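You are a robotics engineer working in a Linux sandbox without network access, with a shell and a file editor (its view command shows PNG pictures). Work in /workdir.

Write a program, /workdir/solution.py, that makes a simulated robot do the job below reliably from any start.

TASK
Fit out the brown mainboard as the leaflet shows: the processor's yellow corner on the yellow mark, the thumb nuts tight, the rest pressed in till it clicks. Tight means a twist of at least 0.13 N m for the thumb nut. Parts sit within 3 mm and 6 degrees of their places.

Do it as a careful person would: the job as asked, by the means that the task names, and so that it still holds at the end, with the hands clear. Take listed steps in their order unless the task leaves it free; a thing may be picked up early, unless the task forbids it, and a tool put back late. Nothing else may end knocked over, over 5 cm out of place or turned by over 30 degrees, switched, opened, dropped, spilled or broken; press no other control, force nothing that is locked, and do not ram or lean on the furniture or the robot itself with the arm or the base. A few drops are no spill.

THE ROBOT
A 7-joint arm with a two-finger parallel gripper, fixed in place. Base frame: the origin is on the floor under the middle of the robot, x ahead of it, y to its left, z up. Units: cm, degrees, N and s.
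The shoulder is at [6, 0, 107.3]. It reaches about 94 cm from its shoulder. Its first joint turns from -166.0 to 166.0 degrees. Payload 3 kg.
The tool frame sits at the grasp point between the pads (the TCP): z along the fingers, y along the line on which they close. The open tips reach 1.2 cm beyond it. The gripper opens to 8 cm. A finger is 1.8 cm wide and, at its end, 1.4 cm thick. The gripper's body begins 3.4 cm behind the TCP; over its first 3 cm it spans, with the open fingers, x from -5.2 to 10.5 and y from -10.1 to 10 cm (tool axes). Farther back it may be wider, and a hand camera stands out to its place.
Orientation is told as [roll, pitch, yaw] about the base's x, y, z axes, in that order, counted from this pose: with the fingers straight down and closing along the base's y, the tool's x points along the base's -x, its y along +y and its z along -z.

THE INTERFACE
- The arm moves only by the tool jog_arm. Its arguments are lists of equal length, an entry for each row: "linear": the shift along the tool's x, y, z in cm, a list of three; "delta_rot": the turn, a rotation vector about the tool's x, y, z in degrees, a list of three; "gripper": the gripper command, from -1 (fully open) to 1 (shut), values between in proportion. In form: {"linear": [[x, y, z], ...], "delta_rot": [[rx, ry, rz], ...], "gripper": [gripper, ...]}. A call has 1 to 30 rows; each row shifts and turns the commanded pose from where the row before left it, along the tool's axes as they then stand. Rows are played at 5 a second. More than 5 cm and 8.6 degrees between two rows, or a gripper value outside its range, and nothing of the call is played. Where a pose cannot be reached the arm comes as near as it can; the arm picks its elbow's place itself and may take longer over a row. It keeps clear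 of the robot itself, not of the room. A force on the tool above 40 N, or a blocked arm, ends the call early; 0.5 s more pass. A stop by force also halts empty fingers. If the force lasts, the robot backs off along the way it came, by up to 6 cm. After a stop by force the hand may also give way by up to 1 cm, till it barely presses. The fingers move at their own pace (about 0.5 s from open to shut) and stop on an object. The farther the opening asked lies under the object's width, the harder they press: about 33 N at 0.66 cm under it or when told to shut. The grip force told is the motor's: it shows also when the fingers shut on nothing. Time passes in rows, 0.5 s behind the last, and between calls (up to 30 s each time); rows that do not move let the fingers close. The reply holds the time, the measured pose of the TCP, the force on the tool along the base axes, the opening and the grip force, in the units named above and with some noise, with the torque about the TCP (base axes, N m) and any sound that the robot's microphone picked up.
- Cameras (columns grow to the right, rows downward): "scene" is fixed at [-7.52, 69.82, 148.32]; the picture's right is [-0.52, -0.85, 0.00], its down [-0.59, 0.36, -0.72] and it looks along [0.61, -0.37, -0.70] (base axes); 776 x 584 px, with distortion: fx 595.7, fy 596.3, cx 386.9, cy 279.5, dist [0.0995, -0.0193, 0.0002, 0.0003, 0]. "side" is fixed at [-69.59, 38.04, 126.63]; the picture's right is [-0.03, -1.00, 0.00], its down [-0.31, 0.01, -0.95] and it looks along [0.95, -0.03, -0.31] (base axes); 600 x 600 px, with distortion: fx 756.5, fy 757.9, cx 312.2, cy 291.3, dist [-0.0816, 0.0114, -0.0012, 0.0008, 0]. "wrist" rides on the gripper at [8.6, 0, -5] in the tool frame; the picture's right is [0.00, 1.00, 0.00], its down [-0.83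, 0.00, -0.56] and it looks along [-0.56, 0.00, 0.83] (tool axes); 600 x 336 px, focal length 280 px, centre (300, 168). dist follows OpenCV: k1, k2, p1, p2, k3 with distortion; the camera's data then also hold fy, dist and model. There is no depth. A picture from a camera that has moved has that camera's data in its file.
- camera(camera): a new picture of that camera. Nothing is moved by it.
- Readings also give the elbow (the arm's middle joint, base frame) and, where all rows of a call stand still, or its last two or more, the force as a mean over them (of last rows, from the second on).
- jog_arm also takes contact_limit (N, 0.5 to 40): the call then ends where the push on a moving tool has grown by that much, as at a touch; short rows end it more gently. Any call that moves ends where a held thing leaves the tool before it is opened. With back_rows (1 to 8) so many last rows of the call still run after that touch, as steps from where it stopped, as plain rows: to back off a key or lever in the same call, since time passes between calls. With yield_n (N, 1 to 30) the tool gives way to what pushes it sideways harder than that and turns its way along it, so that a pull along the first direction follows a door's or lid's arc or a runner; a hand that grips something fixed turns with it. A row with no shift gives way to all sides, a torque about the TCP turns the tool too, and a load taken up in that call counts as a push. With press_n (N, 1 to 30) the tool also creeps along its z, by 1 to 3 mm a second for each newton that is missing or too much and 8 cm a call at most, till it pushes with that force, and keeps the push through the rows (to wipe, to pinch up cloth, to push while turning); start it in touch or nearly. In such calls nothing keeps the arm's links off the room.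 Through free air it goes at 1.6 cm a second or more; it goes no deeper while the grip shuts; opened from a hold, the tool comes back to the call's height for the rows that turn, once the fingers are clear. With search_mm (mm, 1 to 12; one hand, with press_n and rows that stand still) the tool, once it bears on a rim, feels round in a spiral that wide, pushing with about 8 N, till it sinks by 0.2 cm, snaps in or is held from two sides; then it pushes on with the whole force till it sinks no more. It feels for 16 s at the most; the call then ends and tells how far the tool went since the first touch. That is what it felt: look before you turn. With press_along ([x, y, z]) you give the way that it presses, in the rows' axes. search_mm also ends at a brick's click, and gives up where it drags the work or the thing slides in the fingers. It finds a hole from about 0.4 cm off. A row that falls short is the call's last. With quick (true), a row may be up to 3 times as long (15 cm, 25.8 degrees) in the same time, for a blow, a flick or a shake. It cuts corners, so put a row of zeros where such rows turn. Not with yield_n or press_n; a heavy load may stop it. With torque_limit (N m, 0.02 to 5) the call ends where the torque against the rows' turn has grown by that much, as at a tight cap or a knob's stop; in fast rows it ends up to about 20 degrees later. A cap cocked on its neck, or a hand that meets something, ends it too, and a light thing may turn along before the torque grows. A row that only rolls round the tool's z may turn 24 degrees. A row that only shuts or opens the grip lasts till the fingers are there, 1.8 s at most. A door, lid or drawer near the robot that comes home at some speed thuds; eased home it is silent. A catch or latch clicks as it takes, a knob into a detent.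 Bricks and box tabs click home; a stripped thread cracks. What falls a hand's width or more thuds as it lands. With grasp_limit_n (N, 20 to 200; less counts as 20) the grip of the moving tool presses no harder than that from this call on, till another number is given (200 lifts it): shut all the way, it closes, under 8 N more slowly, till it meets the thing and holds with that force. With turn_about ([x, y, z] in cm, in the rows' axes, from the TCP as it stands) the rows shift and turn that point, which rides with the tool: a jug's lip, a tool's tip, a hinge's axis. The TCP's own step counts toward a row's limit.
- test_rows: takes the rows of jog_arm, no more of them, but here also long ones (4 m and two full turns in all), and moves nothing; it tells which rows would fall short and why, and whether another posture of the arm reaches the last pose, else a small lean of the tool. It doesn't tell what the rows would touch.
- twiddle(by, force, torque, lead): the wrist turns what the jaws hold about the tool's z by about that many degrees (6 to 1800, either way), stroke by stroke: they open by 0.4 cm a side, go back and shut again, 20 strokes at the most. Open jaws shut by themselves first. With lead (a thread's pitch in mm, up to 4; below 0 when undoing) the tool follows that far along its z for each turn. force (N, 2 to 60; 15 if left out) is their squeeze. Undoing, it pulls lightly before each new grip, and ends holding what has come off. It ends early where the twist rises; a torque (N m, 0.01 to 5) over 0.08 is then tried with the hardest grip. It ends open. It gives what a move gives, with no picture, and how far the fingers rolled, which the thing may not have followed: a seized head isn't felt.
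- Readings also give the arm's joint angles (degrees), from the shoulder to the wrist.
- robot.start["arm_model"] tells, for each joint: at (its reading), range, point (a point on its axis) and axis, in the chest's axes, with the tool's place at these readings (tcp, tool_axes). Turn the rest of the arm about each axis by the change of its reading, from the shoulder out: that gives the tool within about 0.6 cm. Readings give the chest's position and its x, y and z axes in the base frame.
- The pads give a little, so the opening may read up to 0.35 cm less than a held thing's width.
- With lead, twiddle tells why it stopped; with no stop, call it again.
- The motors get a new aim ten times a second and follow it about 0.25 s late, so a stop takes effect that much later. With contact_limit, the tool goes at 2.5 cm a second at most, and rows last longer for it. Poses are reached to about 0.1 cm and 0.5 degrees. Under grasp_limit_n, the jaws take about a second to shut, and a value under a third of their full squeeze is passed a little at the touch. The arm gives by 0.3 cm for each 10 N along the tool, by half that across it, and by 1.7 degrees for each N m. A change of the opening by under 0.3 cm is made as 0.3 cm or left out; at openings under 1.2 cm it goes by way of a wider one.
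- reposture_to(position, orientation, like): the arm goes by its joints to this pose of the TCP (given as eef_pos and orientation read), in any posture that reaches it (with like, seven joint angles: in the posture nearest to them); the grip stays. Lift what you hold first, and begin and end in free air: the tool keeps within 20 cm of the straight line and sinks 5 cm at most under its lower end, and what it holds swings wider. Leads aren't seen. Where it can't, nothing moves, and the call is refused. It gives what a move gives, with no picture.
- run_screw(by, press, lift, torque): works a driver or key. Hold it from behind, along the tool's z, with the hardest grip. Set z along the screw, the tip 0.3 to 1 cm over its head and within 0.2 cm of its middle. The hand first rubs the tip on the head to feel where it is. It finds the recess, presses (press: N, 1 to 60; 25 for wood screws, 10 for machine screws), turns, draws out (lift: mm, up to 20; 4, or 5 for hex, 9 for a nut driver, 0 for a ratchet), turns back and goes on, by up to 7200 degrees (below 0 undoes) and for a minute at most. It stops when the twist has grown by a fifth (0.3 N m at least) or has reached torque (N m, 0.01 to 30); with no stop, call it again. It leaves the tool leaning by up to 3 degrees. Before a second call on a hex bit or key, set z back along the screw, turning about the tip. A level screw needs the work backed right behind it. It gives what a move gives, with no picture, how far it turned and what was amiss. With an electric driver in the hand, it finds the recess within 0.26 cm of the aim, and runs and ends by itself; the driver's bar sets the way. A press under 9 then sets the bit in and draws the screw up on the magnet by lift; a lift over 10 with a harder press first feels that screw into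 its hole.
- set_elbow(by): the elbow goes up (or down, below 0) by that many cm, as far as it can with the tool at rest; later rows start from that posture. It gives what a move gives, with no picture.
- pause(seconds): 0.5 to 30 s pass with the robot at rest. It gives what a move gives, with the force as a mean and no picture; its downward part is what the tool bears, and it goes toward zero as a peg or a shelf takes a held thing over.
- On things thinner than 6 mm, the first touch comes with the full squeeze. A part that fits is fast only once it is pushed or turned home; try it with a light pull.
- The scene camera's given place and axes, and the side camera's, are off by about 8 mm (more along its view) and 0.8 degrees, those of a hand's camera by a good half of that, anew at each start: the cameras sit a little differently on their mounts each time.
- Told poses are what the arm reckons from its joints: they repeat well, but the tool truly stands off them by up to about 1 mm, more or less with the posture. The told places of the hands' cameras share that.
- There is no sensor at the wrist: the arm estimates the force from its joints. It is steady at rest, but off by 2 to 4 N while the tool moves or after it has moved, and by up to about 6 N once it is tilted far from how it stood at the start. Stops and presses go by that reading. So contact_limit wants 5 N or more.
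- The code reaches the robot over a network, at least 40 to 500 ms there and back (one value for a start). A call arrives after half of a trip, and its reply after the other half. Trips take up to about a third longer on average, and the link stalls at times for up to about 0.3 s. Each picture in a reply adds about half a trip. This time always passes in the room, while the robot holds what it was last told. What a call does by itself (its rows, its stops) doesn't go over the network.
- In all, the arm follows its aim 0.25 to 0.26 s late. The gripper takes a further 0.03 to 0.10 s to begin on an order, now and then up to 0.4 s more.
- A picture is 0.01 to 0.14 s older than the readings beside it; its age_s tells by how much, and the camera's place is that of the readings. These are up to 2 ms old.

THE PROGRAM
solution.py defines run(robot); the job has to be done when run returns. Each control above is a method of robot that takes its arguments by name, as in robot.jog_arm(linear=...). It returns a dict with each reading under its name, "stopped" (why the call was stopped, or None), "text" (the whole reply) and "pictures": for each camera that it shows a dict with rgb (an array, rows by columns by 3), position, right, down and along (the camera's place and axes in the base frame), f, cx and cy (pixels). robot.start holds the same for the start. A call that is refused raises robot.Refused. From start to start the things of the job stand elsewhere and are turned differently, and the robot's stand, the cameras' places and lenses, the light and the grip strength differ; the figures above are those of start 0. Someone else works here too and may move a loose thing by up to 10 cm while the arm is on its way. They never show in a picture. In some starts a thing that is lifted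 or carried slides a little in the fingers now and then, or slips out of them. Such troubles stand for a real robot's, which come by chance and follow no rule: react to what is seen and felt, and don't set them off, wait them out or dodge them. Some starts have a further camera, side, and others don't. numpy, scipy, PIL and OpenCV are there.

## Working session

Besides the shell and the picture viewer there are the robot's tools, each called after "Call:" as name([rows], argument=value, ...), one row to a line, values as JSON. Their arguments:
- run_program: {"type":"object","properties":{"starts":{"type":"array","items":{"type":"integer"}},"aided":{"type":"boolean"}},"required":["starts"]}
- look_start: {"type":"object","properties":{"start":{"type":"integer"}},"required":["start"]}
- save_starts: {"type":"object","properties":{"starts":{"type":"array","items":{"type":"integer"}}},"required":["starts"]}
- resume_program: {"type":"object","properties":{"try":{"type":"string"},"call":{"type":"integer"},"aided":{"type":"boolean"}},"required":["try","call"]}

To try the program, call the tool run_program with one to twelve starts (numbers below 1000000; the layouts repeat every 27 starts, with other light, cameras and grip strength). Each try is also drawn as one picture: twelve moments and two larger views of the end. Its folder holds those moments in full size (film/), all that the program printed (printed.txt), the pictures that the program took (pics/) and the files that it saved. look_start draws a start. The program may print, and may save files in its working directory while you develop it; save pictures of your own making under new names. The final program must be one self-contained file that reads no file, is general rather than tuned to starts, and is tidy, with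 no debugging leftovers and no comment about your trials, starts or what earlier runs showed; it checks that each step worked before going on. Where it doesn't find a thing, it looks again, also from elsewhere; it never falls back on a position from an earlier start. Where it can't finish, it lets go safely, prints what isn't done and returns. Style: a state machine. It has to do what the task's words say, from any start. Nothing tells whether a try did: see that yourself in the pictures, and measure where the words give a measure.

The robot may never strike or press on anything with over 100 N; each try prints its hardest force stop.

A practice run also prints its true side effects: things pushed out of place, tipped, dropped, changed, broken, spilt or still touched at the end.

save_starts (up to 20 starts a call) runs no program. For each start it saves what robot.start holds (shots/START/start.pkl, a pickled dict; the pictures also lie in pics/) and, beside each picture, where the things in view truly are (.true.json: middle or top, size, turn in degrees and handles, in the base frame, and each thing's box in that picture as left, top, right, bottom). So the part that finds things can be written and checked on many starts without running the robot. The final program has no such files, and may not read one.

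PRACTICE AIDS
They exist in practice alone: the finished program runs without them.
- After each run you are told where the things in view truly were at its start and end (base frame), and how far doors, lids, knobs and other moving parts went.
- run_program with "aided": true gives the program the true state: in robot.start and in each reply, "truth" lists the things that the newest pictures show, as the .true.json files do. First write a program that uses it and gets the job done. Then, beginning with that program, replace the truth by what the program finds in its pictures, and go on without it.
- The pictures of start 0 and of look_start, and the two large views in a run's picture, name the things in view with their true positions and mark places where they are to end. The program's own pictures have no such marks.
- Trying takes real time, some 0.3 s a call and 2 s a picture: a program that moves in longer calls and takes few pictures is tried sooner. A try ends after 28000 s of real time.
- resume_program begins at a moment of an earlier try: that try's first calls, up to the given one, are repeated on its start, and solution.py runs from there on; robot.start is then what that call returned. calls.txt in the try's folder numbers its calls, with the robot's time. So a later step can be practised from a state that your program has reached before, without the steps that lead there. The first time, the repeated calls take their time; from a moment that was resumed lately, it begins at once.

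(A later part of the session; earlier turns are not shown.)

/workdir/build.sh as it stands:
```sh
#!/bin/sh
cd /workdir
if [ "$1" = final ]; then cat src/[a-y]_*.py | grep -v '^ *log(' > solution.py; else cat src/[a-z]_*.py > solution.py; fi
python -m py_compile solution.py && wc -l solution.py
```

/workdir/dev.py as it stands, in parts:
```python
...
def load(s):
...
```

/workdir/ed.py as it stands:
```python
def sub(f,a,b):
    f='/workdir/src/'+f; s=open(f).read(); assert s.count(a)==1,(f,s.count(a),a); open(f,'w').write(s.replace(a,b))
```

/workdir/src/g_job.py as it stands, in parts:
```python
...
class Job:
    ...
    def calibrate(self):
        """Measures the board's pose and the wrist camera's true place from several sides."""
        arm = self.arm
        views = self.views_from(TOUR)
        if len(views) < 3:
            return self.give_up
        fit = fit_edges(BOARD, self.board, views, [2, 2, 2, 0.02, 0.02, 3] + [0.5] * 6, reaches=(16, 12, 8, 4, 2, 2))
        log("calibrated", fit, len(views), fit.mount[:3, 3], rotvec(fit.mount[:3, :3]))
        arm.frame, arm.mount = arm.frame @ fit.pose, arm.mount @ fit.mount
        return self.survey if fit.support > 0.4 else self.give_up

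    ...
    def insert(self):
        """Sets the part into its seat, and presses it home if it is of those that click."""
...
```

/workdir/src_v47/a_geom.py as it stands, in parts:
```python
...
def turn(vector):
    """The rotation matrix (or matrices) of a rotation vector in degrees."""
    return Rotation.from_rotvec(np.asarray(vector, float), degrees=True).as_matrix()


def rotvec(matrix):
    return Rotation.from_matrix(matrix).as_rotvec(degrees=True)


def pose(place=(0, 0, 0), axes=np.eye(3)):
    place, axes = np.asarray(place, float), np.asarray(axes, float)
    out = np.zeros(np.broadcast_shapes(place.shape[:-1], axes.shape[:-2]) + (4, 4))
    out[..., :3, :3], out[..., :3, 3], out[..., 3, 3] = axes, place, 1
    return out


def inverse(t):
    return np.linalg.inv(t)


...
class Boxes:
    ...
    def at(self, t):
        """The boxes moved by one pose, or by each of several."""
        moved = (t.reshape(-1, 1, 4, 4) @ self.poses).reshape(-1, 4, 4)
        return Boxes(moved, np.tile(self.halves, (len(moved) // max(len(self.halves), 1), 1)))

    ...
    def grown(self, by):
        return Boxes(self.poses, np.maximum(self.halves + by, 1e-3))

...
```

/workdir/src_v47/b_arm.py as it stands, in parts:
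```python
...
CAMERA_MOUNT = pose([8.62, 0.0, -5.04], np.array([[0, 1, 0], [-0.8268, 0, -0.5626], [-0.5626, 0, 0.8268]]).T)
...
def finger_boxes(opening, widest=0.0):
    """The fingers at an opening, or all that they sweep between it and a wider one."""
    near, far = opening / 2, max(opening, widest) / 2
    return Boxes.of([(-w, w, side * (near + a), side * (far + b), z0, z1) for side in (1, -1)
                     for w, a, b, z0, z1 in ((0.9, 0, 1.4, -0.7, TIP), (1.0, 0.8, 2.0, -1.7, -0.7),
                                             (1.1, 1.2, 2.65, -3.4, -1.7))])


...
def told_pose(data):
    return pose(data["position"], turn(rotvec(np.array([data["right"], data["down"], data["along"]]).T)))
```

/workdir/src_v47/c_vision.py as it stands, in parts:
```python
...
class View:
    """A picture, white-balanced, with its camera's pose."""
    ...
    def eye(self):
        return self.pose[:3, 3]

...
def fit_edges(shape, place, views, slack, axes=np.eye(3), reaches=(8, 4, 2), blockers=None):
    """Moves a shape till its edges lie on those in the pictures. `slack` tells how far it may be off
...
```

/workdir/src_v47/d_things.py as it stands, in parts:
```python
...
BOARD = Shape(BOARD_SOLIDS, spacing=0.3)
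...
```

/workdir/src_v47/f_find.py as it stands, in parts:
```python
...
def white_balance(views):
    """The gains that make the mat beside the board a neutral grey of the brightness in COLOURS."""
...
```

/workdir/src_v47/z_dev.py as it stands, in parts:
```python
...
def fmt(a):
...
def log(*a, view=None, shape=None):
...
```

```bash
cd /workdir && cat src/c_vision.py; cat t63.py; cat rb.py
```

```text
# ---------------------------------------------------------------------------------------------
# Shapes and pictures
# ---------------------------------------------------------------------------------------------

# How the materials look once the grey mat is made neutral: red, green, blue.
COLOURS = {
    "black": (26, 26, 26), "brown": (50, 45, 42), "slate": (50, 51, 52), "metal": (115, 115, 115),
    "white": (150, 147, 140), "gold": (110, 86, 28), "orange": (120, 58, 22), "red": (100, 32, 29),
    "green": (36, 68, 42), "teal": (26, 62, 59), "blue": (44, 72, 110), "navy": (26, 30, 42),
}
NAMES = list(COLOURS)
UNKNOWN = -1


def shade(rgb):
    """Log brightness, and the log colour that is left without it."""
    logs = np.log(np.maximum(rgb, 0) + np.float32(8))
    light = logs.mean(-1)
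    return light, logs - light[..., None]


LIGHTS, HUES = shade(np.array(list(COLOURS.values()), np.float32))
VIVID = np.linalg.norm(HUES, axis=1) > 0.33


def likeness(hue, colour):
    """From 0 to 1: how well log colours suit the materials with these numbers, whatever the light."""
    size = np.linalg.norm(HUES[colour], axis=-1)
    total = np.sum(hue * hue, -1)
    along = np.sum(hue * HUES[colour], -1) / np.maximum(size, 1e-3)
    across = np.maximum(total - along ** 2, 0) / (0.04 + 0.22 * np.maximum(along, 0)) ** 2
    vivid = np.clip((along + 0.02) / (0.05 + 0.2 * size ** 2) - 1, 0, 1) * np.exp(-across / 2)
    return np.where(VIVID[colour], vivid, np.exp(-total / 0.1))


@dataclass
class Solid:
    """A convex body between two polygons. A "plain" one shows all its edges, a "finned" one (fins up,
    along y) only its outline, and a "vague" one none."""
    lower: np.ndarray
    upper: np.ndarray
    colour: str
    finish: str = "plain"

    def at(self, t):
        return Solid(apply(t, self.lower), apply(t, self.upper), self.colour, self.finish)


def prism(outline, z0, z1, *look):
    return Solid(*(np.c_[outline, np.full(len(outline), z)] for z in (z0, z1)), *look)


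def block(x0, x1, y0, y1, z0, z1, *look):
    return prism([(x0, y0), (x1, y0), (x1, y1), (x0, y1)], z0, z1, *look)


def rod(x, y, radius, z0, z1, *look):
    angles = np.linspace(0, 2 * np.pi, 8 + 4 * int(radius / 0.25), endpoint=False)
    return prism(np.c_[x + radius * np.cos(angles), y + radius * np.sin(angles)], z0, z1, *look)


class Shape:
    """Coloured solids, with points along their edges."""

    def __init__(self, solids, spacing=0.2):
        self.solids, self.faces, self.firsts = solids, [], []
        normals, colours, finned, edges = [], [], [], []
        for solid in solids:
            low, up, first, n = solid.lower, solid.upper, len(self.faces), len(solid.lower)
            faces = [np.array([low[k - 1], low[k], up[k], up[k - 1]]) for k in range(n)] + [low, up]
            for face in faces:
                normal = unit(np.cross(face[1] - face[0], face[2] - face[1]))
                normals.append(normal * np.sign(normal @ (face.mean(0) - (low + up).mean(0) / 2)))
            for k in range(n if solid.finish != "vague" else 0):
                edges += [(low[k - 1], low[k], first + k, first + n), (up[k - 1], up[k], first + k, first + n + 1),
                          (low[k], up[k], first + k, first + (k + 1) % n)]
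            self.firsts.append(first)
            self.faces += faces
            colours += [NAMES.index(solid.colour)] * len(faces)
            finned += [solid.finish == "finned"] * len(faces)
        self.normals, self.colours, self.finned = np.array(normals), np.array(colours), np.array(finned)
        self.offsets = np.array([n @ face[0] for n, face in zip(self.normals, self.faces)])
        self.corners = np.concatenate(self.faces)
        a, b, *sides = (np.array(column) for column in zip(*edges))
        counts = np.maximum(1, np.round(np.linalg.norm(b - a, axis=1) / spacing)).astype(int)
        edge = np.repeat(np.arange(len(a)), counts)
        share = np.concatenate([(np.arange(n) + 0.5) / n for n in counts])[:, None]
        points = a[edge] + share * (b - a)[edge]
        bare = ~self.contains(points, -0.01)
        self.points, self.tangents = points[bare], unit(b - a)[edge][bare]
        self.sides = np.array(sides).T[edge][bare]
        self.sharp = (np.prod(self.normals[self.sides], 1).sum(1) < 0.6) & ~self.finned[self.sides[:, 0]]

    def contains(self, points, margin=0.0):
        return (np.maximum.reduceat(points @ self.normals.T - self.offsets, self.firsts, 1) < margin).any(1)

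    def patches(self):
        """Points spread evenly over the bare surface, the faces that they lie on, and the area of each."""
        triangles = [(k, face[0], face[i - 1], face[i])
                     for k, face in enumerate(self.faces) for i in range(2, len(face))]
        face, a, b, c = (np.array(column) for column in zip(*triangles))
        areas = np.cumsum(np.linalg.norm(np.cross(b - a, c - a), axis=1) / 2)
        count = 3000
        k = np.searchsorted(areas, RANDOM.random(count) * areas[-1])
        s, t = np.sort(RANDOM.random((2, count, 1)), 0)
        points = a[k] * s + b[k] * (t - s) + c[k] * (1 - t)
        bare = ~self.contains(points + 0.005 * self.normals[face[k]])
        return points[bare], face[k][bare], areas[-1] / count

    def cast(self, origins, rays):
        """For each ray, how many of its lengths away it first meets the shape, and which face."""
        slope = (rays @ self.normals.T + 1e-9).astype(np.float32)
        t = (self.offsets - origins @ self.normals.T).astype(np.float32) / slope
        entering = np.where(slope < 0, t, -np.inf)
        near = np.maximum.reduceat(entering, self.firsts, 1)
        far = np.minimum.reduceat(np.where(slope > 0, t, np.inf), self.firsts, 1)
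        first = np.where((near < far) & (near > 0), near, np.inf).min(1)
        return first, np.argmax(entering == first[:, None], 1)


class View:
    """A picture, white-balanced, with its camera's pose."""

    def __init__(self, data, camera, gains=(1, 1, 1), fingers=None):
        self.image = data["rgb"].astype(np.float32) * np.array(gains, np.float32)
        self.pose, self.fingers = camera, fingers
        self.focus = np.array([data["f"], data.get("fy", data["f"])])
        self.centre = np.array([data["cx"], data["cy"]]) - 0.5
        self.distortion = data.get("dist")
        self.size = np.array(self.image.shape[1::-1])

    @property
    def eye(self):
        return self.pose[:3, 3]

    def project(self, points):
        local = (points - self.eye) @ self.pose[:3, :3]
        flat = local[..., :2] / np.maximum(local[..., 2:], 1e-3)
        if self.distortion is not None:
            square = np.minimum(np.sum(flat * flat, -1, keepdims=True), 1)
            flat = flat * (1 + self.distortion[0] * square + self.distortion[1] * square ** 2)
        return flat * self.focus + self.centre

    def rays(self, pixels):
        flat = (pixels - self.centre) / self.focus
        return np.concatenate([flat, np.ones_like(flat[..., :1])], -1) @ self.pose[:3, :3].T

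    def on_level(self, pixels, height):
        rays = self.rays(pixels)
        return self.eye + rays * (height - self.eye[2]) / np.minimum(rays[..., 2:], -1e-3)

    def inside(self, pixels, border=3):
        return np.all((pixels >= border) & (pixels <= self.size - 1 - border), -1)

    def sample(self, pixels, image=None):
        """The picture's values at a two-dimensional array of pixels."""
        return cv2.remap(self.image if image is None else image, pixels.astype(np.float32), None,
                         cv2.INTER_LINEAR, borderMode=cv2.BORDER_REPLICATE)

    def covered(self, boxes):
        """Which pixels these boxes cover."""
        mask = np.zeros(self.image.shape[:2], np.uint8)
        for corners in boxes.corners().reshape(-1, 8, 3):
            if ((corners - self.eye) @ self.pose[:3, 2]).max() > 0:
                outline = cv2.convexHull(np.clip(self.project(corners), -1e6, 1e6).round().astype(np.int32))
                cv2.fillConvexPoly(mask, outline, 1)
        return mask > 0

    def background(self, level):
        """For each pixel, the brightness of the bare ground around it."""
        small = np.clip(level[::4, ::4], 0, 255).astype(np.uint8)
        mat = ground_height(self.on_level(4 * np.dstack(np.indices(small.shape)[::-1]), MAT)) == MAT
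        ground = cv2.medianBlur(small, 41)
        if mat.any():
            ground[mat] = cv2.medianBlur(np.where(mat, small, np.median(small[mat]).astype(np.uint8)), 41)[mat]
        return cv2.resize(ground, tuple(self.size))

    def evidence(self):
        """For each pixel and material, from -1 to 1: how it speaks for that material and against the ground."""
        light, hue = shade(cv2.GaussianBlur(self.image, None, 0.7))
        level = np.exp(light) - 8
        above = light - np.log(self.background(level) + 8.0)
        grain = np.sqrt(cv2.GaussianBlur((light - cv2.GaussianBlur(light, None, 1.5)) ** 2, None, 2.0))
        tinted = np.clip((np.linalg.norm(hue, axis=2) - 0.22) / 0.2, 0, 1)
        dark = np.clip((52 - level) / 20, -1, 1)
        shiny = np.interp(above, [-0.9, -0.6, -0.25, -0.06, 0.02, 0.19], [-0.15, 0.3, 0.3, -0.15, -0.15, 0.7])
        bright = shiny + np.clip(grain / 0.06 - 0.5, 0, 0.7)
        maps = []
        for k, name in enumerate(NAMES):
            if VIVID[k]:
                unclear = np.clip((16 - level) / 8, 0, 1) + np.clip((level - 150) / 40, 0, 0.8)
                maps.append(np.maximum(2 * likeness(hue, k) - 1, unclear - 1))
            elif name == "navy":
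                blue = np.clip((hue[..., 2] - hue[..., 0] - 0.03) / 0.12, -0.3, 1)
                maps.append(np.clip((75 - level) / 40, -1.5, 0.5) + 0.8 * blue - 2 * tinted * (blue < 0.5))
            else:
                maps.append((np.minimum(bright, 1) if name in ("metal", "white") else 0.5 * dark) - 1.3 * tinted)
        return np.clip(np.dstack(maps), -1, 1).astype(np.float16)

    def clear(self, points):
        """Which points are in the picture and not behind a finger."""
        seen = self.inside(self.project(points))
        if self.fingers is not None:
            seen &= self.fingers.cast(self.eye, points - self.eye) > 1
        return seen


def level_grid(middle, half, step):
    """Points of a level square, as rows along y and columns along x."""
    line = np.arange(-half, half + step / 2, step)
    return np.dstack([*np.meshgrid(line, line), np.zeros((len(line),) * 2)]) + middle


def trace_edges(shape, place, view, reach, blockers=None):
    """The shape's edge points that a view shows, their normals in the picture, and the three likeliest
    edges across each within `reach` pixels: their offsets and their scores."""
    eye = apply(inverse(place), view.eye)
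    facing = (shape.normals @ eye > shape.offsets)[shape.sides]
    points = apply(place, shape.points)
    k = np.flatnonzero((facing[:, 0] != facing[:, 1]) | (facing[:, 0] & shape.sharp))
    k = k[view.clear(points[k])]
    if blockers is not None:
        k = k[blockers.cast(view.eye, points[k] - view.eye) > 0.995]
    k = k[shape.cast(eye, shape.points[k] - eye)[0] > 0.998]
    pixels = view.project(points[k])
    tangents = unit(view.project(points[k] + 0.05 * shape.tangents[k] @ place[:3, :3].T) - pixels)
    normals = tangents[:, ::-1] * [1, -1]
    beside = []
    for offset in (-2.0, -0.5, 0.5, 2.0):
        depth, face = shape.cast(eye, view.rays(pixels + offset * normals) @ place[:3, :3])
        beside.append((np.where(np.isfinite(depth), shape.colours[face], UNKNOWN), shape.normals[face]))
    (far_left, _), (left, left_normal), (right, right_normal), (far_right, _) = beside
    plain = (left == right) & ((left == UNKNOWN) | (np.sum(left_normal * right_normal, 1) > 0.8))
    keep = ~plain & (left == far_left) & (right == far_right)
    k, pixels, tangents, normals, left, right = (a[keep] for a in (k, pixels, tangents, normals, left, right))
    if not len(k):
        return k, pixels, normals, np.zeros((0, 3)), np.zeros((0, 3))

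    steps = np.arange(-reach - 2, reach + 2.1, 0.5)
    line = pixels[:, None] + steps[:, None] * normals[:, None]
    profile = sum(view.sample(line + along * tangents[:, None]) for along in (-1.2, 0, 1.2)) / 3
    slope = np.linalg.norm(profile[:, 4:-2] - profile[:, 2:-4], axis=2)
    before, here, after = slope[:, :-2], slope[:, 1:-1], slope[:, 2:]
    offsets = steps[4:-4] + 0.25 * (after - before) / np.maximum(2 * here - before - after, 1e-3)
    light, hue = shade(profile)
    rise = light[:, 7:-1] - light[:, 1:-7]
    contrast = np.sqrt(rise ** 2 + np.sum((hue[:, 7:-1] - hue[:, 1:-7]) ** 2, 2))
    scores = ((here >= before) & (here > after)) * contrast ** 2 / (contrast ** 2 + 0.15 ** 2)
    scores = scores * here / (here + 0.25 * here.max(1, keepdims=True) + 1e-3)
    for own, other, near, far in ((left, right, hue[:, :-8], hue[:, 8:]), (right, left, hue[:, 8:], hue[:, :-8])):
        known = (own != UNKNOWN)[:, None]
        scores *= np.where(known, 0.25 + 0.75 * likeness(near, own[:, None]), 1)
        scores *= np.where(known & (VIVID[own] & (own != other))[:, None], 1 - 0.8 * likeness(far, own[:, None]), 1)
    expected = np.where((left != UNKNOWN) & (right != UNKNOWN), LIGHTS[right] - LIGHTS[left], 0)[:, None]
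    scores *= np.where((np.abs(expected) > 0.7) & (expected * rise < 0), 0.1, 1)
    scores *= np.where(left == right, 0.5, 1)[:, None]
    best = np.argsort(-scores, 1)[:, :3]
    return k, pixels, normals, np.take_along_axis(offsets, best, 1), np.take_along_axis(scores, best, 1)


@dataclass
class Fit:
    pose: np.ndarray
    support: float                      # the share of the expected edge points that the pictures bear out
    count: int                          # how many were expected
    mount: np.ndarray                   # how the camera had to be moved on the hand


def fit_edges(shape, place, views, slack, axes=np.eye(3), reaches=(8, 4, 2), blockers=None):
    """Moves a shape till its edges lie on those in the pictures. `slack` tells how far it may be off
    along and about the given axes; six more numbers let the views' camera move on its mount too."""
    free = len(slack)
    total, mount, support, count = np.zeros(12), np.eye(4), 0.0, 0
    stiffness = np.diag(1 / np.maximum(slack, 1e-4) ** 2)
    for reach in reaches:
        rates, offsets, scores = [], [], []
        for view in views:
            k, pixels, normals, found, score = trace_edges(shape, place, view, reach, blockers)
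            points, moves = apply(place, shape.points[k]), []
            for rows, pivot in ((axes.T, place[:3, 3]), (-view.pose[:3, :3].T, view.eye))[:free // 6]:
                moves += [np.broadcast_to(a, points.shape) for a in rows]
                moves += [np.radians(np.cross(a, points - pivot)) for a in rows]
            rates.append(np.sum((view.project(points + 0.01 * np.array(moves)) - pixels) * normals, 2).T / 0.01)
            offsets.append(found)
            scores.append(score)
        rates, offsets, scores = (np.concatenate(a) for a in (rates, offsets, scores))
        change, count = np.zeros(12), len(rates)
        for spread in np.geomspace(0.6 * reach, max(0.2 * reach, 0.5), 12):
            weights = scores * np.exp(-0.5 * ((offsets - (rates @ change[:free])[:, None]) / spread) ** 2)
            support = float(np.minimum(weights.sum(1) / 0.25, 1).sum()) / max(count, 1)
            weights /= (weights.sum(1, keepdims=True) + 0.15) * (1 + spread) ** 2
            change[:free] = np.linalg.solve(rates.T @ (rates * weights.sum(1, keepdims=True)) + stiffness,
                                            rates.T @ np.sum(weights * offsets, 1) - stiffness @ total[:free])
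        total += change
        place = pose(place[:3, 3] + axes @ change[:3], turn(axes @ change[3:6]) @ place[:3, :3])
        nudge = pose(change[6:9], turn(change[9:]))
        mount = mount @ nudge
        for view in views:
            view.pose = view.pose @ nudge
    return Fit(place, support, count, mount)
from rb import *
os.chdir('/tmp')
run=sys.argv[1]; xy=tuple(map(float,sys.argv[2:4])); d='/workdir/runs/'+run; D={}
for f in sorted(glob.glob(d+'/pics/*_wrist.json'))[:8]:
    c=json.load(open(f)); c['rgb']=cv2.imread(f[:-4]+'png')[:,:,::-1]; D[int(os.path.basename(f).split('_')[0])]=c; print(f[-14:],c['age_s'],c['f'],c['position'])
keys=sorted(D); gains=np.array([.95,.99,1.05])
def mk(n,frame,mount=np.eye(4)):
    C=inverse(frame)@told_pose(D[n]); tool=C@inverse(CAMERA_MOUNT)
    return View(D[n],C@mount,gains,finger_boxes(8).grown(.1).at(tool))
frame=pose([*xy,75],turn(Z*-45))
for reaches in ((16,12,8,4,2,2),(30,22,16,12,8,4,2,2)):
    vs=[mk(n,frame) for n in keys[2:8]]
    fit=fit_edges(BOARD,np.eye(4),vs,[2,2,2,.02,.02,3]+[.5]*6,reaches=reaches)
    print(fit.support,fmt(frame@fit.pose),fmt(fit.mount))
ims=[]
for v in vs:
    im=(255*np.clip(v.image/200,0,1)**.7).astype(np.uint8)[:,:,::-1].copy()
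    k,px,n,off,sco=trace_edges(BOARD,fit.pose,v,2); good=(sco*np.exp(-.5*(off/.5)**2)).sum(1)>.12
    for p,g in zip(px,good): cv2.circle(im,(int(p[0]*16),int(p[1]*16)),18,(0,255,0) if g else (0,0,255),-1,cv2.LINE_AA,4)
    ims.append(im)
sheet(ims,3,'/workdir/view/m.jpg')
"""rebuild views of a run of the final build"""
import sys,os,pickle,glob,json
exec(compile(''.join(open(f).read() for f in sorted(glob.glob('/workdir/src/[a-z]_*.py'))),'dev','exec'))
exec(open('/workdir/dbg.py').read().split("'exec'))",1)[1])
def rebuild(run,xy,z=75.0,widths={}):
    d='/workdir/runs/'+run; D={}
    for f in sorted(glob.glob(d+'/pics/*_wrist.json')):
        c=json.load(open(f)); c['rgb']=cv2.imread(f[:-4]+'png')[:,:,::-1]; D[int(os.path.basename(f).split('_')[0])]=c
    def mk(n,frame,mount,gains):
        C=inverse(frame)@told_pose(D[n]); tool=C@inverse(CAMERA_MOUNT)
        v=View(D[n],C@mount,gains,finger_boxes(widths.get(n,8.0)).grown(.1).at(tool)); v.tool=tool; return v
    if not os.path.exists(d+'/cal.pkl'):
        frame=pose([*xy,z],turn(Z*-45)); keys=sorted(D)
        gains=white_balance([mk(keys[1],frame,np.eye(4),np.ones(3))])
        fit=fit_edges(BOARD,np.eye(4),[mk(n,frame,np.eye(4),gains) for n in keys[2:8]],[2,2,2,.02,.02,3]+[.5]*6,reaches=(16,12,8,4,2,2))
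        print('cal',fit.support,(frame@fit.pose)[:3,3],gains)
        pickle.dump((frame@fit.pose,fit.mount,gains),open(d+'/cal.pkl','wb'))
    frame,mount,gains=pickle.load(open(d+'/cal.pkl','rb'))
    job=Job(Still(int(run.split('start')[1]))); job.arm.frame,job.arm.mount,job.arm.gains=frame,mount,gains; DEV['job']=job
    return job,{n:mk(n,frame,mount,gains) for n in D}
```

```bash
cd /workdir && cat src/f_find.py; cat t65.py
```

```text
# ---------------------------------------------------------------------------------------------
# Finding the board and the parts
# ---------------------------------------------------------------------------------------------


def spot_board(view, middle, half, heights):
    """Level poses (base frame) at which the board's top view matches a picture, the likeliest first."""
    step = 0.5

    def features(rgb):
        light, hue = shade(rgb)
        return np.dstack([light, 2.0 * (hue[..., 0] - hue[..., 2])]).astype(np.float32)

    window = level_grid(10 * Z, 19, step / 2)[16:-16]
    depth, face = BOARD.cast(window.reshape(-1, 3), np.tile(-Z, (window[..., 0].size, 1)))
    colours = np.where(np.isfinite(depth)[:, None], np.array(list(COLOURS.values()))[BOARD.colours[face]], 105)
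    template = cv2.GaussianBlur(features(colours.reshape(window.shape)), None, 1.6)[::2, ::2].copy()
    found = []
    for height, yaw in itertools.product(heights, range(0, 360, 5)):
        grid = level_grid(0 * Z, half, step) @ turn(Z * -yaw) + [*middle[:2], height]
        scores = cv2.matchTemplate(features(view.sample(view.project(grid))), template, cv2.TM_CCOEFF_NORMED)
        _, score, _, (column, row) = cv2.minMaxLoc(scores)
        place = grid[row + template.shape[0] // 2, column + template.shape[1] // 2]
        found.append((score, pose(place, turn(Z * yaw))))
    kept = []
    for _, place in sorted(found, key=lambda entry: -entry[0])[:60]:
        if all(distance > 10 or angle > 20 for distance, angle in (gap(place, other) for other in kept)):
            kept.append(place)
    return kept


def white_balance(views):
    """The gains that make the mat beside the board a neutral grey of the brightness in COLOURS."""
    points = np.array([(side * x, y, MAT)
                       for side in (1, -1) for x in np.arange(13.6, 17, 0.5) for y in range(-12, 12)])
    colours = np.concatenate([view.sample(view.project(points)[None])[0][view.clear(points)] for view in views])
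    grey = colours.mean(1, keepdims=True)
    return np.median(grey / np.maximum(colours, 1), 0) * 100 / np.median(grey)


BENCH = (-56.0, 50.0, -18.0, 22.0)      # where the middle of a part may be
FLAT = [0.4, 0.4, 0.05, 0.3, 0.3, 5]    # how far a fit may move a part that rests flat, and any other
FREE = [0.5, 0.5, 0.5, 8, 8, 8]
DECOYS = SCENERY + HOLDERS + Boxes.of([
    (-13.1, 13.1, -12.3, 12.3, -0.7, 1.0), (-0.4, 9.2, 9.3, 11.3, 0, 2.9),                              # board, ports
    *((x, x + 20, 9 if abs(x + 10) > 40 else 18, 30, TABLE, TABLE) for x in range(-60, 60, 20))])       # desk pad


@dataclass
class Sighting:
    pose: np.ndarray
    flat: bool = False                  # it rests squarely on the ground or in a holder
    support: float = 0.0                # the share of its edges that the pictures bear out
    colour: float = 0.0                 # how far its colours agree, from -1 to 1
    merit: float = -1.0                 # for choosing between poses

    @property
    def sure(self):
        return self.support > 0.45 and self.support + 0.5 * self.colour > 0.7

    def rank(self):
        return self.merit + self.sure


class Search:
    """Looks for one kind of part in some views, leaving out what the boxes of known things cover. With old
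    views, which may show parts that have gone since, it keeps near a pose."""

    def __init__(self, kind, views, known, near=None):
        self.kind, self.views, self.blockers = kind, views, known + HOLDERS + SHEET
        self.masks = [1.0 - (view.covered(known.grown(0.1)) | view.covered(view.fingers.grown(0.15))) for view in views]
        if near is not None:
            around = kind.body.grown(1 + 0.5 * kind.radius).at(near)
            self.masks = [mask * view.covered(around) for mask, view in zip(self.masks, views)]

    def trust(self):
        """For each view and pixel, how much a suitable colour counts: less on the scenery and in wide patches."""
        maps = []
        for view in self.views:
            suits = np.float32(view.evidence[::4, ::4, NAMES.index(self.kind.keys[0])] > 0.25)
            reach = 1.5 * self.kind.radius * view.focus[0] / max(1.2 * (view.eye[2] - MAT), 8)
            wide = cv2.resize(cv2.GaussianBlur(suits, None, reach / 4), tuple(view.size))
            maps.append((1 - 0.6 * view.covered(DECOYS)) * np.minimum(1.2 - wide, 1))
        return maps

    def colour_score(self, poses, count, rough=False):
        """For each pose, the evidence summed over the surface that the views show, and that surface."""
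        shape = self.kind.shape
        points, faces, area = shape.patches
        area, points, faces = area * max(len(points) / count, 1), points[:count], faces[:count]
        points, normals = (np.float32(p @ poses[:, :3, :3].transpose(0, 2, 1)) for p in (points, shape.normals[faces]))
        points += poses[:, None, :3, 3]
        score, shown = np.zeros((2, len(poses)))
        for n, (view, mask) in enumerate(zip(self.views, self.masks)):
            k = np.flatnonzero(view.inside(view.project(poses[:, :3, 3]), -120))
            pixels = view.project(points[k])
            weights = area * np.maximum(np.sum(unit(view.eye - points[k]) * normals[k], 2), 0) * view.inside(pixels, 0)
            column, row = np.moveaxis(np.clip(pixels + 0.5, 0, view.size - 1).astype(int), 2, 0)
            behind_mat = (points[k, :, 2] < MAT - 0.4) & (ground_height(view.on_level(pixels, MAT)) > TABLE)
            weights *= mask[row, column] * ~behind_mat
            values = view.evidence[row, column, shape.colours[faces]]
            if rough:
                values = np.where(values > 0, values * self.trust[n][row, column], 0.6 * values)
            score[k] += np.sum(weights * values, 1)
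            shown[k] += weights.sum(1)
        return score, shown

    def rating(self, poses, count):
        """The colour score, less what speaks against a part's being there."""
        x, y = poses[:, :2, 3].T
        lift = np.minimum(self.kind.clearance(poses), 6)
        score = self.colour_score(poses, count, rough=True)[0]
        score -= np.abs(score) * (0.02 * np.abs(lift) + 0.15 * np.maximum(-0.15 - lift, 0))
        return np.where((BENCH[0] < x) & (x < BENCH[1]) & (BENCH[2] < y) & (y < BENCH[3]), score, -np.inf)

    def proposals(self, count, flat):
        """Poses on the ground that put one of the part's key colours on a pixel of that colour."""
        kind, out = self.kind, [np.zeros((0, 4, 4))]
        points, faces, _ = kind.shape.patches
        for key, (view, mask, trust) in itertools.product(kind.keys, zip(self.views, self.masks, self.trust)):
            chance = (np.maximum(view.evidence[..., NAMES.index(key)] - 0.4, 0) * mask * trust ** 2).ravel()
            n = int(min(count / len(kind.keys) / len(self.views), 20 * chance.sum()))
            if n:
                pixels = np.array(np.divmod(RANDOM.choice(len(chance), n, p=chance / chance.sum()), view.size[0])).T
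                axes = CUBE[RANDOM.integers(24, size=n)] if flat else Rotation.random(n, RANDOM).as_matrix()
                axes[:n // 4] = np.eye(3)
                axes = turn(Z * RANDOM.uniform(0, 360, (n, 1))) @ axes
                spots = RANDOM.choice(points[kind.shape.colours[faces] == NAMES.index(key)], n)
                spots = (axes @ spots[..., None])[..., 0]
                level, low = np.full(n, MAT), (kind.outline @ axes[:, 2].T).min(0)
                for _ in range(2):
                    places = view.on_level(pixels[:, ::-1], (level - low + spots[:, 2])[:, None]) - spots
                    level = ground_height(places)
                out.append(pose(places, axes))
        return np.concatenate(out)

    def distinct(self, poses, count, most, share=-1e6):
        """The best poses, down to a share of the top rating, leaving out those that are like a better one."""
        scores = self.rating(poses, count)
        order, kept = np.argsort(-scores)[:1500], []
        while len(order) and len(kept) < most and scores[order[0]] > share * (abs(scores.max()) + 1e-3):
            kept.append(order[0])
            twins = (poses[order[0]] @ self.kind.twins)[:, :3, :3].reshape(-1, 9)
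            cosine = ((poses[order, :3, :3].reshape(-1, 9) @ twins.T).max(1) - 1) / 2
            apart = np.linalg.norm(poses[order, :3, 3] - poses[order[0], :3, 3], axis=1)
            order = order[(apart > 0.35 * self.kind.radius) | (cosine < np.cos(np.radians(30)))]
        return poses[kept]

    def climb(self, poses, flat):
        """Moves each pose to where its colours agree best, by random steps whose spread follows the good ones."""
        free = np.repeat([0.4 + 0.1 * self.kind.radius, 16], 3) * ([1, 1, 0, 0, 0, 1] if flat else 1)
        tries, rounds = (16, 9) if flat else (36, 16)
        spread, each = np.tile(np.eye(6), (len(poses), 1, 1)), np.arange(len(poses))[:, None]
        for _ in range(rounds if len(poses) else 0):
            draws = RANDOM.normal(size=(len(poses), tries, 6)) @ np.linalg.cholesky(spread).transpose(0, 2, 1)
            draws[:, 0] = 0
            steps = draws * free
            turns = turn(steps[..., 3:].reshape(-1, 3)).reshape(-1, tries, 3, 3)
            tried = pose(poses[:, None, :3, 3] + steps[..., :3], turns @ poses[:, None, :3, :3])
            good = np.argsort(-self.rating(tried.reshape(-1, 4, 4), 160).reshape(-1, tries), 1)[:, :tries // 4]
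            poses, draws = tried[each[:, 0], good[:, 0]], draws[each, good]
            spread = 0.35 * spread + 0.5 * draws.transpose(0, 2, 1) @ draws / good.shape[1]
        return poses

    def candidates(self, flat, seeds):
        """The poses that suit the colours best, with those of the first one's other turns that do as well."""
        poses = self.distinct(self.proposals(5000, flat), 80, 16 if flat else 8)
        poses = self.climb(np.concatenate([poses, seeds]), flat)
        for first in self.distinct(poses, 600, 1):
            others = pose(first[:3, 3], first[:3, :3] @ CUBE)
            if flat:
                level = ground_height(first[:3, 3])
                others = np.array([self.kind.resting(first[:3, 3], t[:3, :3], level) for t in others])
            poses = np.concatenate([poses, self.climb(self.distinct(others, 200, 12 if flat else 6), flat)])
        return self.distinct(poses, 600, 8 if flat else 5, 0.55)

    def discs(self):
        """Poses of the cell, lying flat, where the views show the most of a rim of its size."""
        step, radius = 0.125, 1.0
        grid = np.dstack(np.meshgrid(np.arange(*BENCH[:2], step), np.arange(*BENCH[2:], step), 0.0))
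        grid[..., 2] = ground_height(grid) + 0.2
        around = level_grid(0 * Z, 1.5, step) @ [1, 1j, 0]
        ring = np.exp(-((np.abs(around) - radius) / step) ** 2) * np.exp(2j * np.angle(around))
        scores, counts = np.zeros((2, *grid.shape[:2]))
        for view, mask in zip(self.views, self.masks):
            pixels = view.project(grid)
            light = shade(view.sample(pixels))[0]
            slope = cv2.Sobel(light, -1, 1, 0) + 1j * cv2.Sobel(light, -1, 0, 1)
            seen = view.inside(pixels) * view.sample(pixels, mask)
            rims = seen * slope ** 2 / (np.abs(slope) ** 2 + 0.15 ** 2)
            scores += seen * (cv2.filter2D(rims.real, -1, ring.real) + cv2.filter2D(rims.imag, -1, ring.imag))
            counts += seen
        scores /= counts + 0.7
        peaks = np.flatnonzero(scores == cv2.dilate(scores, np.ones((9, 9))))
        spots = grid.reshape(-1, 3)[peaks[np.argsort(-scores.ravel()[peaks])[:8]]]
        return [CELL.resting(spot, turn(X * 90), ground_height(spot)) for spot in spots]

    def mark_score(self, place):
        """From -1 to 1: whether the pictures show gold where the part's contacts or its mark are to be seen."""
        shape, gold, score, total = self.kind.shape, NAMES.index("gold"), 0.0, 0.3
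        points, faces, area = shape.patches
        points, normals = points[shape.colours[faces] == gold], shape.normals[faces[shape.colours[faces] == gold]]
        for view in self.views if len(points) and self.kind is not NUT else ():
            eye, spots = apply(inverse(place), view.eye), apply(place, points)
            seen = (view.clear(spots) & (shape.cast(eye, points - eye)[0] > 0.998)
                    & (self.blockers.cast(view.eye, spots - view.eye) > 0.99))
            weights = (area * np.sum(unit(eye - points) * normals, 1) * 20 ** 2 / (eye @ eye))[seen]
            column, row = view.project(spots[seen]).round().astype(int).T
            score, total = score + weights @ view.evidence[row, column, gold], total + weights.sum()
        return score / total

    def fin_score(self, place):
        """From -1 to 1: whether the pictures show stripes on just those faces where the fins are seen."""
        shape, score, total = self.kind.shape, 0.0, 1e-6
        points, faces, _ = shape.patches
        points, normals = points[shape.finned[faces]], shape.normals[faces[shape.finned[faces]]]
        points = points * (1 - 0.2 * (1 - np.abs(normals)))
        for view, normal in itertools.product(self.views, np.r_[np.eye(3), -np.eye(3)]):
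            on_face = apply(place, points[normals @ normal > 0.9][:200])
            on_face = on_face[view.clear(on_face) & (self.blockers.cast(view.eye, on_face - view.eye) > 0.99)]
            sight = view.eye - place[:3, 3]
            facing = unit(sight) @ place[:3, :3] @ normal
            if len(on_face) > 10 and facing > 0.2:
                pairs = [[view.project(on_face + s * axis) for s in (0.08, -0.08)]
                         for axis in place[:3, :3].T[np.abs(normal) < 0.5]]
                across, along = (np.abs(np.subtract(*shade(view.sample(np.array(pair)))[0])).mean() for pair in pairs)
                stripes = (across - along) / (across + along + 0.08)
                pixels = np.linalg.norm(np.subtract(*pairs[0]), axis=1).mean()
                least = np.clip(0.35 * (pixels - 1.2), 0, 0.3) * (1 - 0.5 * abs(normal[1]))     # if there are fins
                lit = np.clip(view.sample(np.array(pairs[0])).mean() / 25 - 0.4, 0.05, 1)
                weight = lit * len(on_face) * facing / (sight @ sight)
                smooth = abs(normal[0]) > 0.5 or normal[2] < -0.5
                score += weight * (least - abs(stripes) if smooth else stripes - least)
                total += weight
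        return score / total

    def by_fins(self, place, doubt=0.03):
        """Of the poses in which the part has this outline, the one that suits the fins that are seen."""
        if not self.kind.shape.finned.any():
            return place
        alike = self.kind.alike
        scores = [self.fin_score(t) + 0.05 * t[2, 2] for t in place @ alike] + doubt * (np.trace(alike, 0, 1, 2) > 3.9)
        return place @ alike[np.argmax(scores)]

    def judge(self, place, flat, reaches):
        """Fits the part's edges from a pose, and tells how well all agrees there."""
        views = [view for view in self.views if view.inside(view.project(place[:3, 3]), -40)]
        views = sorted(views, key=lambda view: np.linalg.norm(view.eye - place[:3, 3]))[:4]
        if not views:
            return Sighting(place)
        fit = fit_edges(self.kind.shape, place, views, FLAT if flat else FREE, reaches=reaches, blockers=self.blockers)
        (score,), (shown,) = self.colour_score(fit.pose[None], 1500)
        support, colour = fit.support * fit.count / (fit.count + 3), score / (shown + 0.5)
        details = 0.5 * self.fin_score(fit.pose) if self.kind.shape.finned.any() else 0.25 * self.mark_score(fit.pose)
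        likely = 0.12 * flat + 0.03 * place[2, 2] + 0.1 * min(place[2, 2], 0)
        if self.kind is CELL and flat and np.linalg.norm(fit.pose[:3, 3] - CELL.holders[0]) < 0.5:
            likely += 0.3               # many a grey spot elsewhere looks like it
        merit = support + 0.6 * colour + details + 0.15 * np.log(shown + 0.5) + likely
        return Sighting(fit.pose, flat, support, colour, merit)

    def confirm(self, place, flat):
        """The best sighting at about a pose."""
        return max((self.judge(place, flat, reaches) for reaches in ((3, 2, 2), (6, 3, 2), (12, 6, 3, 2))),
                   key=Sighting.rank)

    def best(self, hints=()):
        """The likeliest sighting. Hints are sightings that may still hold."""
        flat = self.candidates(True, np.zeros((0, 4, 4)))
        free = self.candidates(False, np.concatenate([flat[:4], np.reshape([hint.pose for hint in hints], (-1, 4, 4))]))
        found = [self.confirm(hint.pose, hint.flat) for hint in hints]
        for sighting in found:
            sighting.merit += 0.12
        found += [self.judge(place, True, (6, 3, 2)) for place in [*flat, *(self.discs() if self.kind is CELL else ())]]
        found += [self.judge(place, False, (8, 5, 3, 2)) for place in free]
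        best = max(found, key=Sighting.rank, default=Sighting(np.eye(4)))
        flipped = [self.judge(place, best.flat and place[2, :3] @ best.pose[2, :3] > 0.9, (5, 3, 2))
                   for place in best.pose @ self.kind.flips]
        best = max([best] + flipped, key=Sighting.rank)
        return dataclasses.replace(best, pose=self.by_fins(best.pose))
from rb import *
os.chdir('/tmp')
job,V=rebuild('048_start92',(50.5,38.6))
print([ (n,V[n].eye.round(0)) for n in sorted(V) if 30<n<200 and V[n].inside(V[n].project(np.array([-42.2,11.9,-1.5])))])
job.part=job.parts[-1]; ims=[]
for ns in ([32,34],[n for n in sorted(V) if 34<n<60 and V[n].inside(V[n].project(np.array([-42.2,11.9,-1.5])))]+[32,34]):
    s=job.sight([V[n] for n in ns]); print(ns,fmt(s),fmt(s.pose))
ims=[overlay(NETWORK.shape,s.pose,V[n]) for n in ns]
pickle.dump(s,open('/workdir/runs/048_start92/net.pkl','wb'))
sheet(ims,3,'/workdir/view/m.jpg')
```

```bash
cd /workdir && cat > t66.py <<'E'
from rb import *
import copy,time
os.chdir('/tmp')
run=sys.argv[1]; xy=tuple(map(float,sys.argv[2:4])); d='/workdir/runs/'+run; D={}
for f in sorted(glob.glob(d+'/pics/*_wrist.json'))[:8]:
    c=json.load(open(f)); c['rgb']=cv2.imread(f[:-4]+'png')[:,:,::-1]; D[int(os.path.basename(f).split('_')[0])]=c
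keys=sorted(D); gains=np.array([.95,.99,1.05])
def mk(n,frame,mount=np.eye(4)):
    C=inverse(frame)@told_pose(D[n]); tool=C@inverse(CAMERA_MOUNT)
    return View(D[n],C@mount,gains,finger_boxes(8).grown(.1).at(tool))
frame=pose([*xy,75],turn(Z*-45))
gains=white_balance([mk(keys[1],frame)])*gains
fit=fit_edges(BOARD,np.eye(4),[mk(keys[1],frame)],[2,2,2,.02,.02,3],reaches=(16,12,8,4,2))
frame=frame@fit.pose; print(fit.support,fmt(frame))
for off in [0*X,*(0.6*np.r_[np.eye(3),-np.eye(3)])]:
  for reaches in ((16,12,8,4,2,2),(30,22,16,12,8,4,2,2)):
    t=time.time()
    vs=[mk(n,frame,pose(off)) for n in keys[2:8]]
    fit=fit_edges(BOARD,pose(vs[0].pose[:3,:3]@off),vs,[2,2,2,.02,.02,3]+[.5]*6,reaches=reaches)
    print(off,len(reaches),round(fit.support,2),fmt(frame@fit.pose),fmt(pose(off)@fit.mount),round(time.time()-t,1))
E
OMP_NUM_THREADS=1 python t66.py 048_start94 50.5 45.6
```

```text
0.8733088780730568 [50.31 46.85 74.89]r[  0.    0.  -45.2]
[0. 0. 0.] 6 0.53 [50.63 46.54 75.46]r[  0.   -0.  -44.9] [-0.1   0.55 -0.54]r[ 0.6 -0.5 -0.2] 1.4
[0. 0. 0.] 8 0.83 [50.67 45.66 75.04]r[  0.   -0.  -45.1] [-0.79 -0.21 -0.34]r[ 0.5 -0.5 -0.1] 2.4
[0.6 0.  0. ] 6 0.49 [50.53 47.27 75.79]r[  0.    0.  -45.2] [ 0.46  1.19 -0.74]r[ 0.9 -0.5  0. ] 1.4
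[0.6 0.  0. ] 8 0.83 [50.67 45.66 75.04]r[  0.   -0.  -45.1] [-0.79 -0.2  -0.35]r[ 0.5 -0.5 -0.1] 2.2
[0.  0.6 0. ] 6 0.51 [50.6  46.83 75.53]r[  0.    0.  -44.9] [ 0.11  0.77 -0.55]r[ 0.7 -0.5 -0.2] 1.3
[0.  0.6 0. ] 8 0.83 [50.67 45.66 75.05]r[  0.   -0.  -45.1] [-0.79 -0.2  -0.35]r[ 0.5 -0.5 -0.1] 2.3
[0.  0.  0.6] 6 0.52 [50.62 46.65 75.51]r[  0.    0.  -44.9] [-0.02  0.64 -0.56]r[ 0.7 -0.5 -0.2] 1.4
[0.  0.  0.6] 8 0.83 [50.67 45.66 75.04]r[  0.   -0.  -45.1] [-0.79 -0.21 -0.34]r[ 0.5 -0.5 -0.1] 2.3
[-0.6 -0.  -0. ] 6 0.83 [50.67 45.66 75.04]r[  0.   -0.  -45.1] [-0.79 -0.2  -0.35]r[ 0.5 -0.5 -0.1] 1.5
[-0.6 -0.  -0. ] 8 0.83 [50.67 45.66 75.04]r[  0.   -0.  -45.1] [-0.79 -0.2  -0.34]r[ 0.5 -0.5 -0.1] 2.3
[-0.  -0.6 -0. ] 6 0.83 [50.67 45.66 75.04]r[  0.   -0.  -45.1] [-0.79 -0.21 -0.34]r[ 0.5 -0.5 -0.1] 1.5
[-0.  -0.6 -0. ] 8 0.83 [50.67 45.66 75.04]r[  0.   -0.  -45.1] [-0.79 -0.21 -0.34]r[ 0.5 -0.5 -0.1] 2.4
[-0.  -0.  -0.6] 6 0.83 [50.67 45.66 75.05]r[  0.   -0.  -45.1] [-0.79 -0.2  -0.35]r[ 0.5 -0.5 -0.1] 1.4
[-0.  -0.  -0.6] 8 0.83 [50.67 45.66 75.05]r[  0.   -0.  -45.1] [-0.79 -0.2  -0.35]r[ 0.5 -0.5 -0.1] 2.3
```

```bash
cd /workdir && ./build.sh && (OMP_NUM_THREADS=1 timeout 500 python fake.py 3 jam=network jam=memory 2>&1 | tail -30)
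```

```text
2343 solution.py
The board is fitted out.
real 163 setbacks [('memory stick', 1), ('network card', 1)]
3 clock 847 unseated [] unused []
```

```bash
cd /workdir && cat > /tmp/e.py <<'E'
import sys; sys.path.insert(0,'/workdir')
from ed import sub
sub('g_job.py','''        fit = fit_edges(BOARD, self.board, views, [2, 2, 2, 0.02, 0.02, 3] + [0.5] * 6, reaches=(16, 12, 8, 4, 2, 2))
        log("calibrated", fit, len(views), fit.mount[:3, 3], rotvec(fit.mount[:3, :3]))
''','''        told, fits = [view.pose for view in views], []
        for offset in (0 * X, 0.6 * X, -0.6 * X, 0.6 * Y, -0.6 * Y):
            for view, camera in zip(views, told):
                view.pose = camera @ pose(offset)
            fit = fit_edges(BOARD, pose(told[0][:3, :3] @ offset), views, [2, 2, 2, 0.02, 0.02, 3] + [0.5] * 6,
                            reaches=(30, 22, 16, 12, 8, 4, 2, 2))
            fits.append(dataclasses.replace(fit, mount=pose(offset) @ fit.mount))
        fit = max(fits, key=lambda fit: round(fit.support, 1))
        log("calibrated", fit, len(views), fit.mount[:3, 3], rotvec(fit.mount[:3, :3]), [f.support for f in fits])
''')
E
cat ed.py; python /tmp/e.py; ./build.sh; cat runs/048_start92/calls.txt | awk '{print}' | cut -c1-150 | sed -n 1,5p; ls runs/048_start92/pics | grep json | tr '\n' ' '
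```

```text
def sub(f,a,b):
    f='/workdir/src/'+f; s=open(f).read(); assert s.count(a)==1,(f,s.count(a),a); open(f,'w').write(s.replace(a,b))
2350 solution.py
1 0.2 s camera
2 7.6 s jog_arm
3 7.8 s camera
4 11.9 s jog_arm
5 12.2 s camera
000_scene.json 000_side.json 000_wrist.json 001_scene.json 004_wrist.json 006_wrist.json 009_wrist.json 011_wrist.json 014_wrist.json 017_wrist.json 019_wrist.json 022_wrist.json 024_wrist.json 027_wrist.json 029_wrist.json 032_wrist.json 034_wrist.json 037_wrist.json 039_wrist.json 043_wrist.json 045_wrist.json 048_wrist.json 050_wrist.json 053_wrist.json 056_wrist.json 065_wrist.json 076_wrist.json 079_wrist.json 087_wrist.json 105_wrist.json 108_wrist.json 110_wrist.json 118_wrist.json 136_wrist.json 144_wrist.json 160_wrist.json 169_wrist.json 171_wrist.json 173_wrist.json 176_wrist.json 179_wrist.json 181_wrist.json 183_wrist.json 186_wrist.json 188_wrist.json 191_wrist.json 194_wrist.json 196_wrist.json 198_wrist.json 206_wrist.json 223_wrist.json 231_wrist.json 240_wrist.json 243_wrist.json 250_wrist.json 261_wrist.json 281_wrist.json 284_wrist.json 291_wrist.json 302_wrist.json 323_wrist.json 325_wrist.json 332_wrist.json 346_wrist.json 366_wrist.json 368_wrist.json 375_wrist.json 384_wrist.json 404_wrist.json 406_wrist.json 413_wrist.json 431_wrist.json 438_wrist.json 457_wrist.json 464_wrist.json 486_wrist.json 493_wrist.json 
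```

```bash
cd /workdir && tail -25 runs/048_start92/calls.txt; sed -n 150,205p runs/048_start92/calls.txt | tr '\n' ';'; cat pv.py; ls runs/048_start92 shots/92 shots/92/pics
```

```text
438 1061.8 s jog_arm
439 1063.1 s jog_arm
440 1064.4 s jog_arm
441 1067.2 s jog_arm
442 1070.0 s jog_arm
443 1070.2 s camera
444 1072.0 s jog_arm
445 1073.3 s jog_arm
446 1074.4 s jog_arm
447 1075.8 s jog_arm
448 1077.2 s jog_arm
449 1078.4 s jog_arm
450 1079.5 s jog_arm
451 1080.7 s jog_arm
452 1081.8 s jog_arm
453 1083.1 s jog_arm
454 1084.3 s jog_arm
455 1085.5 s jog_arm
456 1086.6 s jog_arm
457 1087.8 s jog_arm
458 1089.0 s jog_arm
459 1090.2 s jog_arm
460 1092.0 s jog_arm
461 1093.8 s jog_arm
462 1125.3 s jog_arm
150 331.5 s camera;151 336.1 s jog_arm;152 336.3 s camera;153 346.2 s jog_arm;154 346.4 s camera;155 349.9 s jog_arm;156 350.2 s camera;157 354.7 s jog_arm;158 354.9 s camera;159 362.1 s jog_arm;160 364.3 s jog_arm;161 364.5 s camera;162 368.5 s jog_arm;163 368.8 s camera;164 373.4 s jog_arm;165 373.6 s camera;166 379.1 s jog_arm;167 379.4 s camera;168 385.0 s jog_arm;169 386.4 s jog_arm;170 387.8 s jog_arm;171 389.6 s jog_arm;172 392.5 s jog_arm;173 396.1 s jog_arm;174 396.4 s camera;175 398.3 s jog_arm;176 399.4 s jog_arm;177 400.6 s jog_arm;178 402.0 s jog_arm;179 403.6 s jog_arm;180 404.8 s jog_arm;181 406.0 s jog_arm;182 407.1 s jog_arm;183 408.3 s jog_arm;184 409.4 s jog_arm;185 410.6 s jog_arm;186 411.7 s jog_arm;187 413.5 s jog_arm;188 415.2 s jog_arm;189 420.1 s jog_arm;190 420.4 s camera;191 428.5 s jog_arm;192 429.9 s jog_arm;193 431.2 s jog_arm;194 432.6 s jog_arm;195 435.4 s jog_arm;196 438.1 s jog_arm;197 438.4 s camera;198 440.7 s jog_arm;199 441.9 s jog_arm;200 443.0 s jog_arm;201 444.4 s jog_arm;202 447.0 s jog_arm;203 448.2 s jog_arm;204 449.6 s jog_arm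;205 451.2 s jog_arm;import sys,cv2,numpy as np
d=sys.argv[1]; ims=[]
for c in sys.argv[2:]:
    im=cv2.imread(f'runs/{d}/pics/{int(c):03d}_wrist.png'); im=(255*np.clip(im/220,0,1)**.75).astype(np.uint8); cv2.putText(im,c,(4,16),0,.55,(0,255,255),1,cv2.LINE_AA); ims.append(im)
while len(ims)%3: ims.append(ims[0]*0)
cv2.imwrite('view/m.jpg',np.vstack([np.hstack(ims[i:i+3]) for i in range(0,len(ims),3)]))
runs/048_start92:
cal.pkl
calls.txt
film
film.png
net.pkl
pics
printed.txt
solution.py

shots/92:
pics
start.pkl

shots/92/pics:
000_scene.json
000_scene.png
000_scene.true.json
000_side.json
000_side.png
000_side.true.json
000_wrist.json
000_wrist.png
000_wrist.true.json
```

```bash
cd /workdir && python pv.py 048_start92 32 34 37 39 43 45 48 50 53 2>&1 | tail -3
```

```text
(no output)
```

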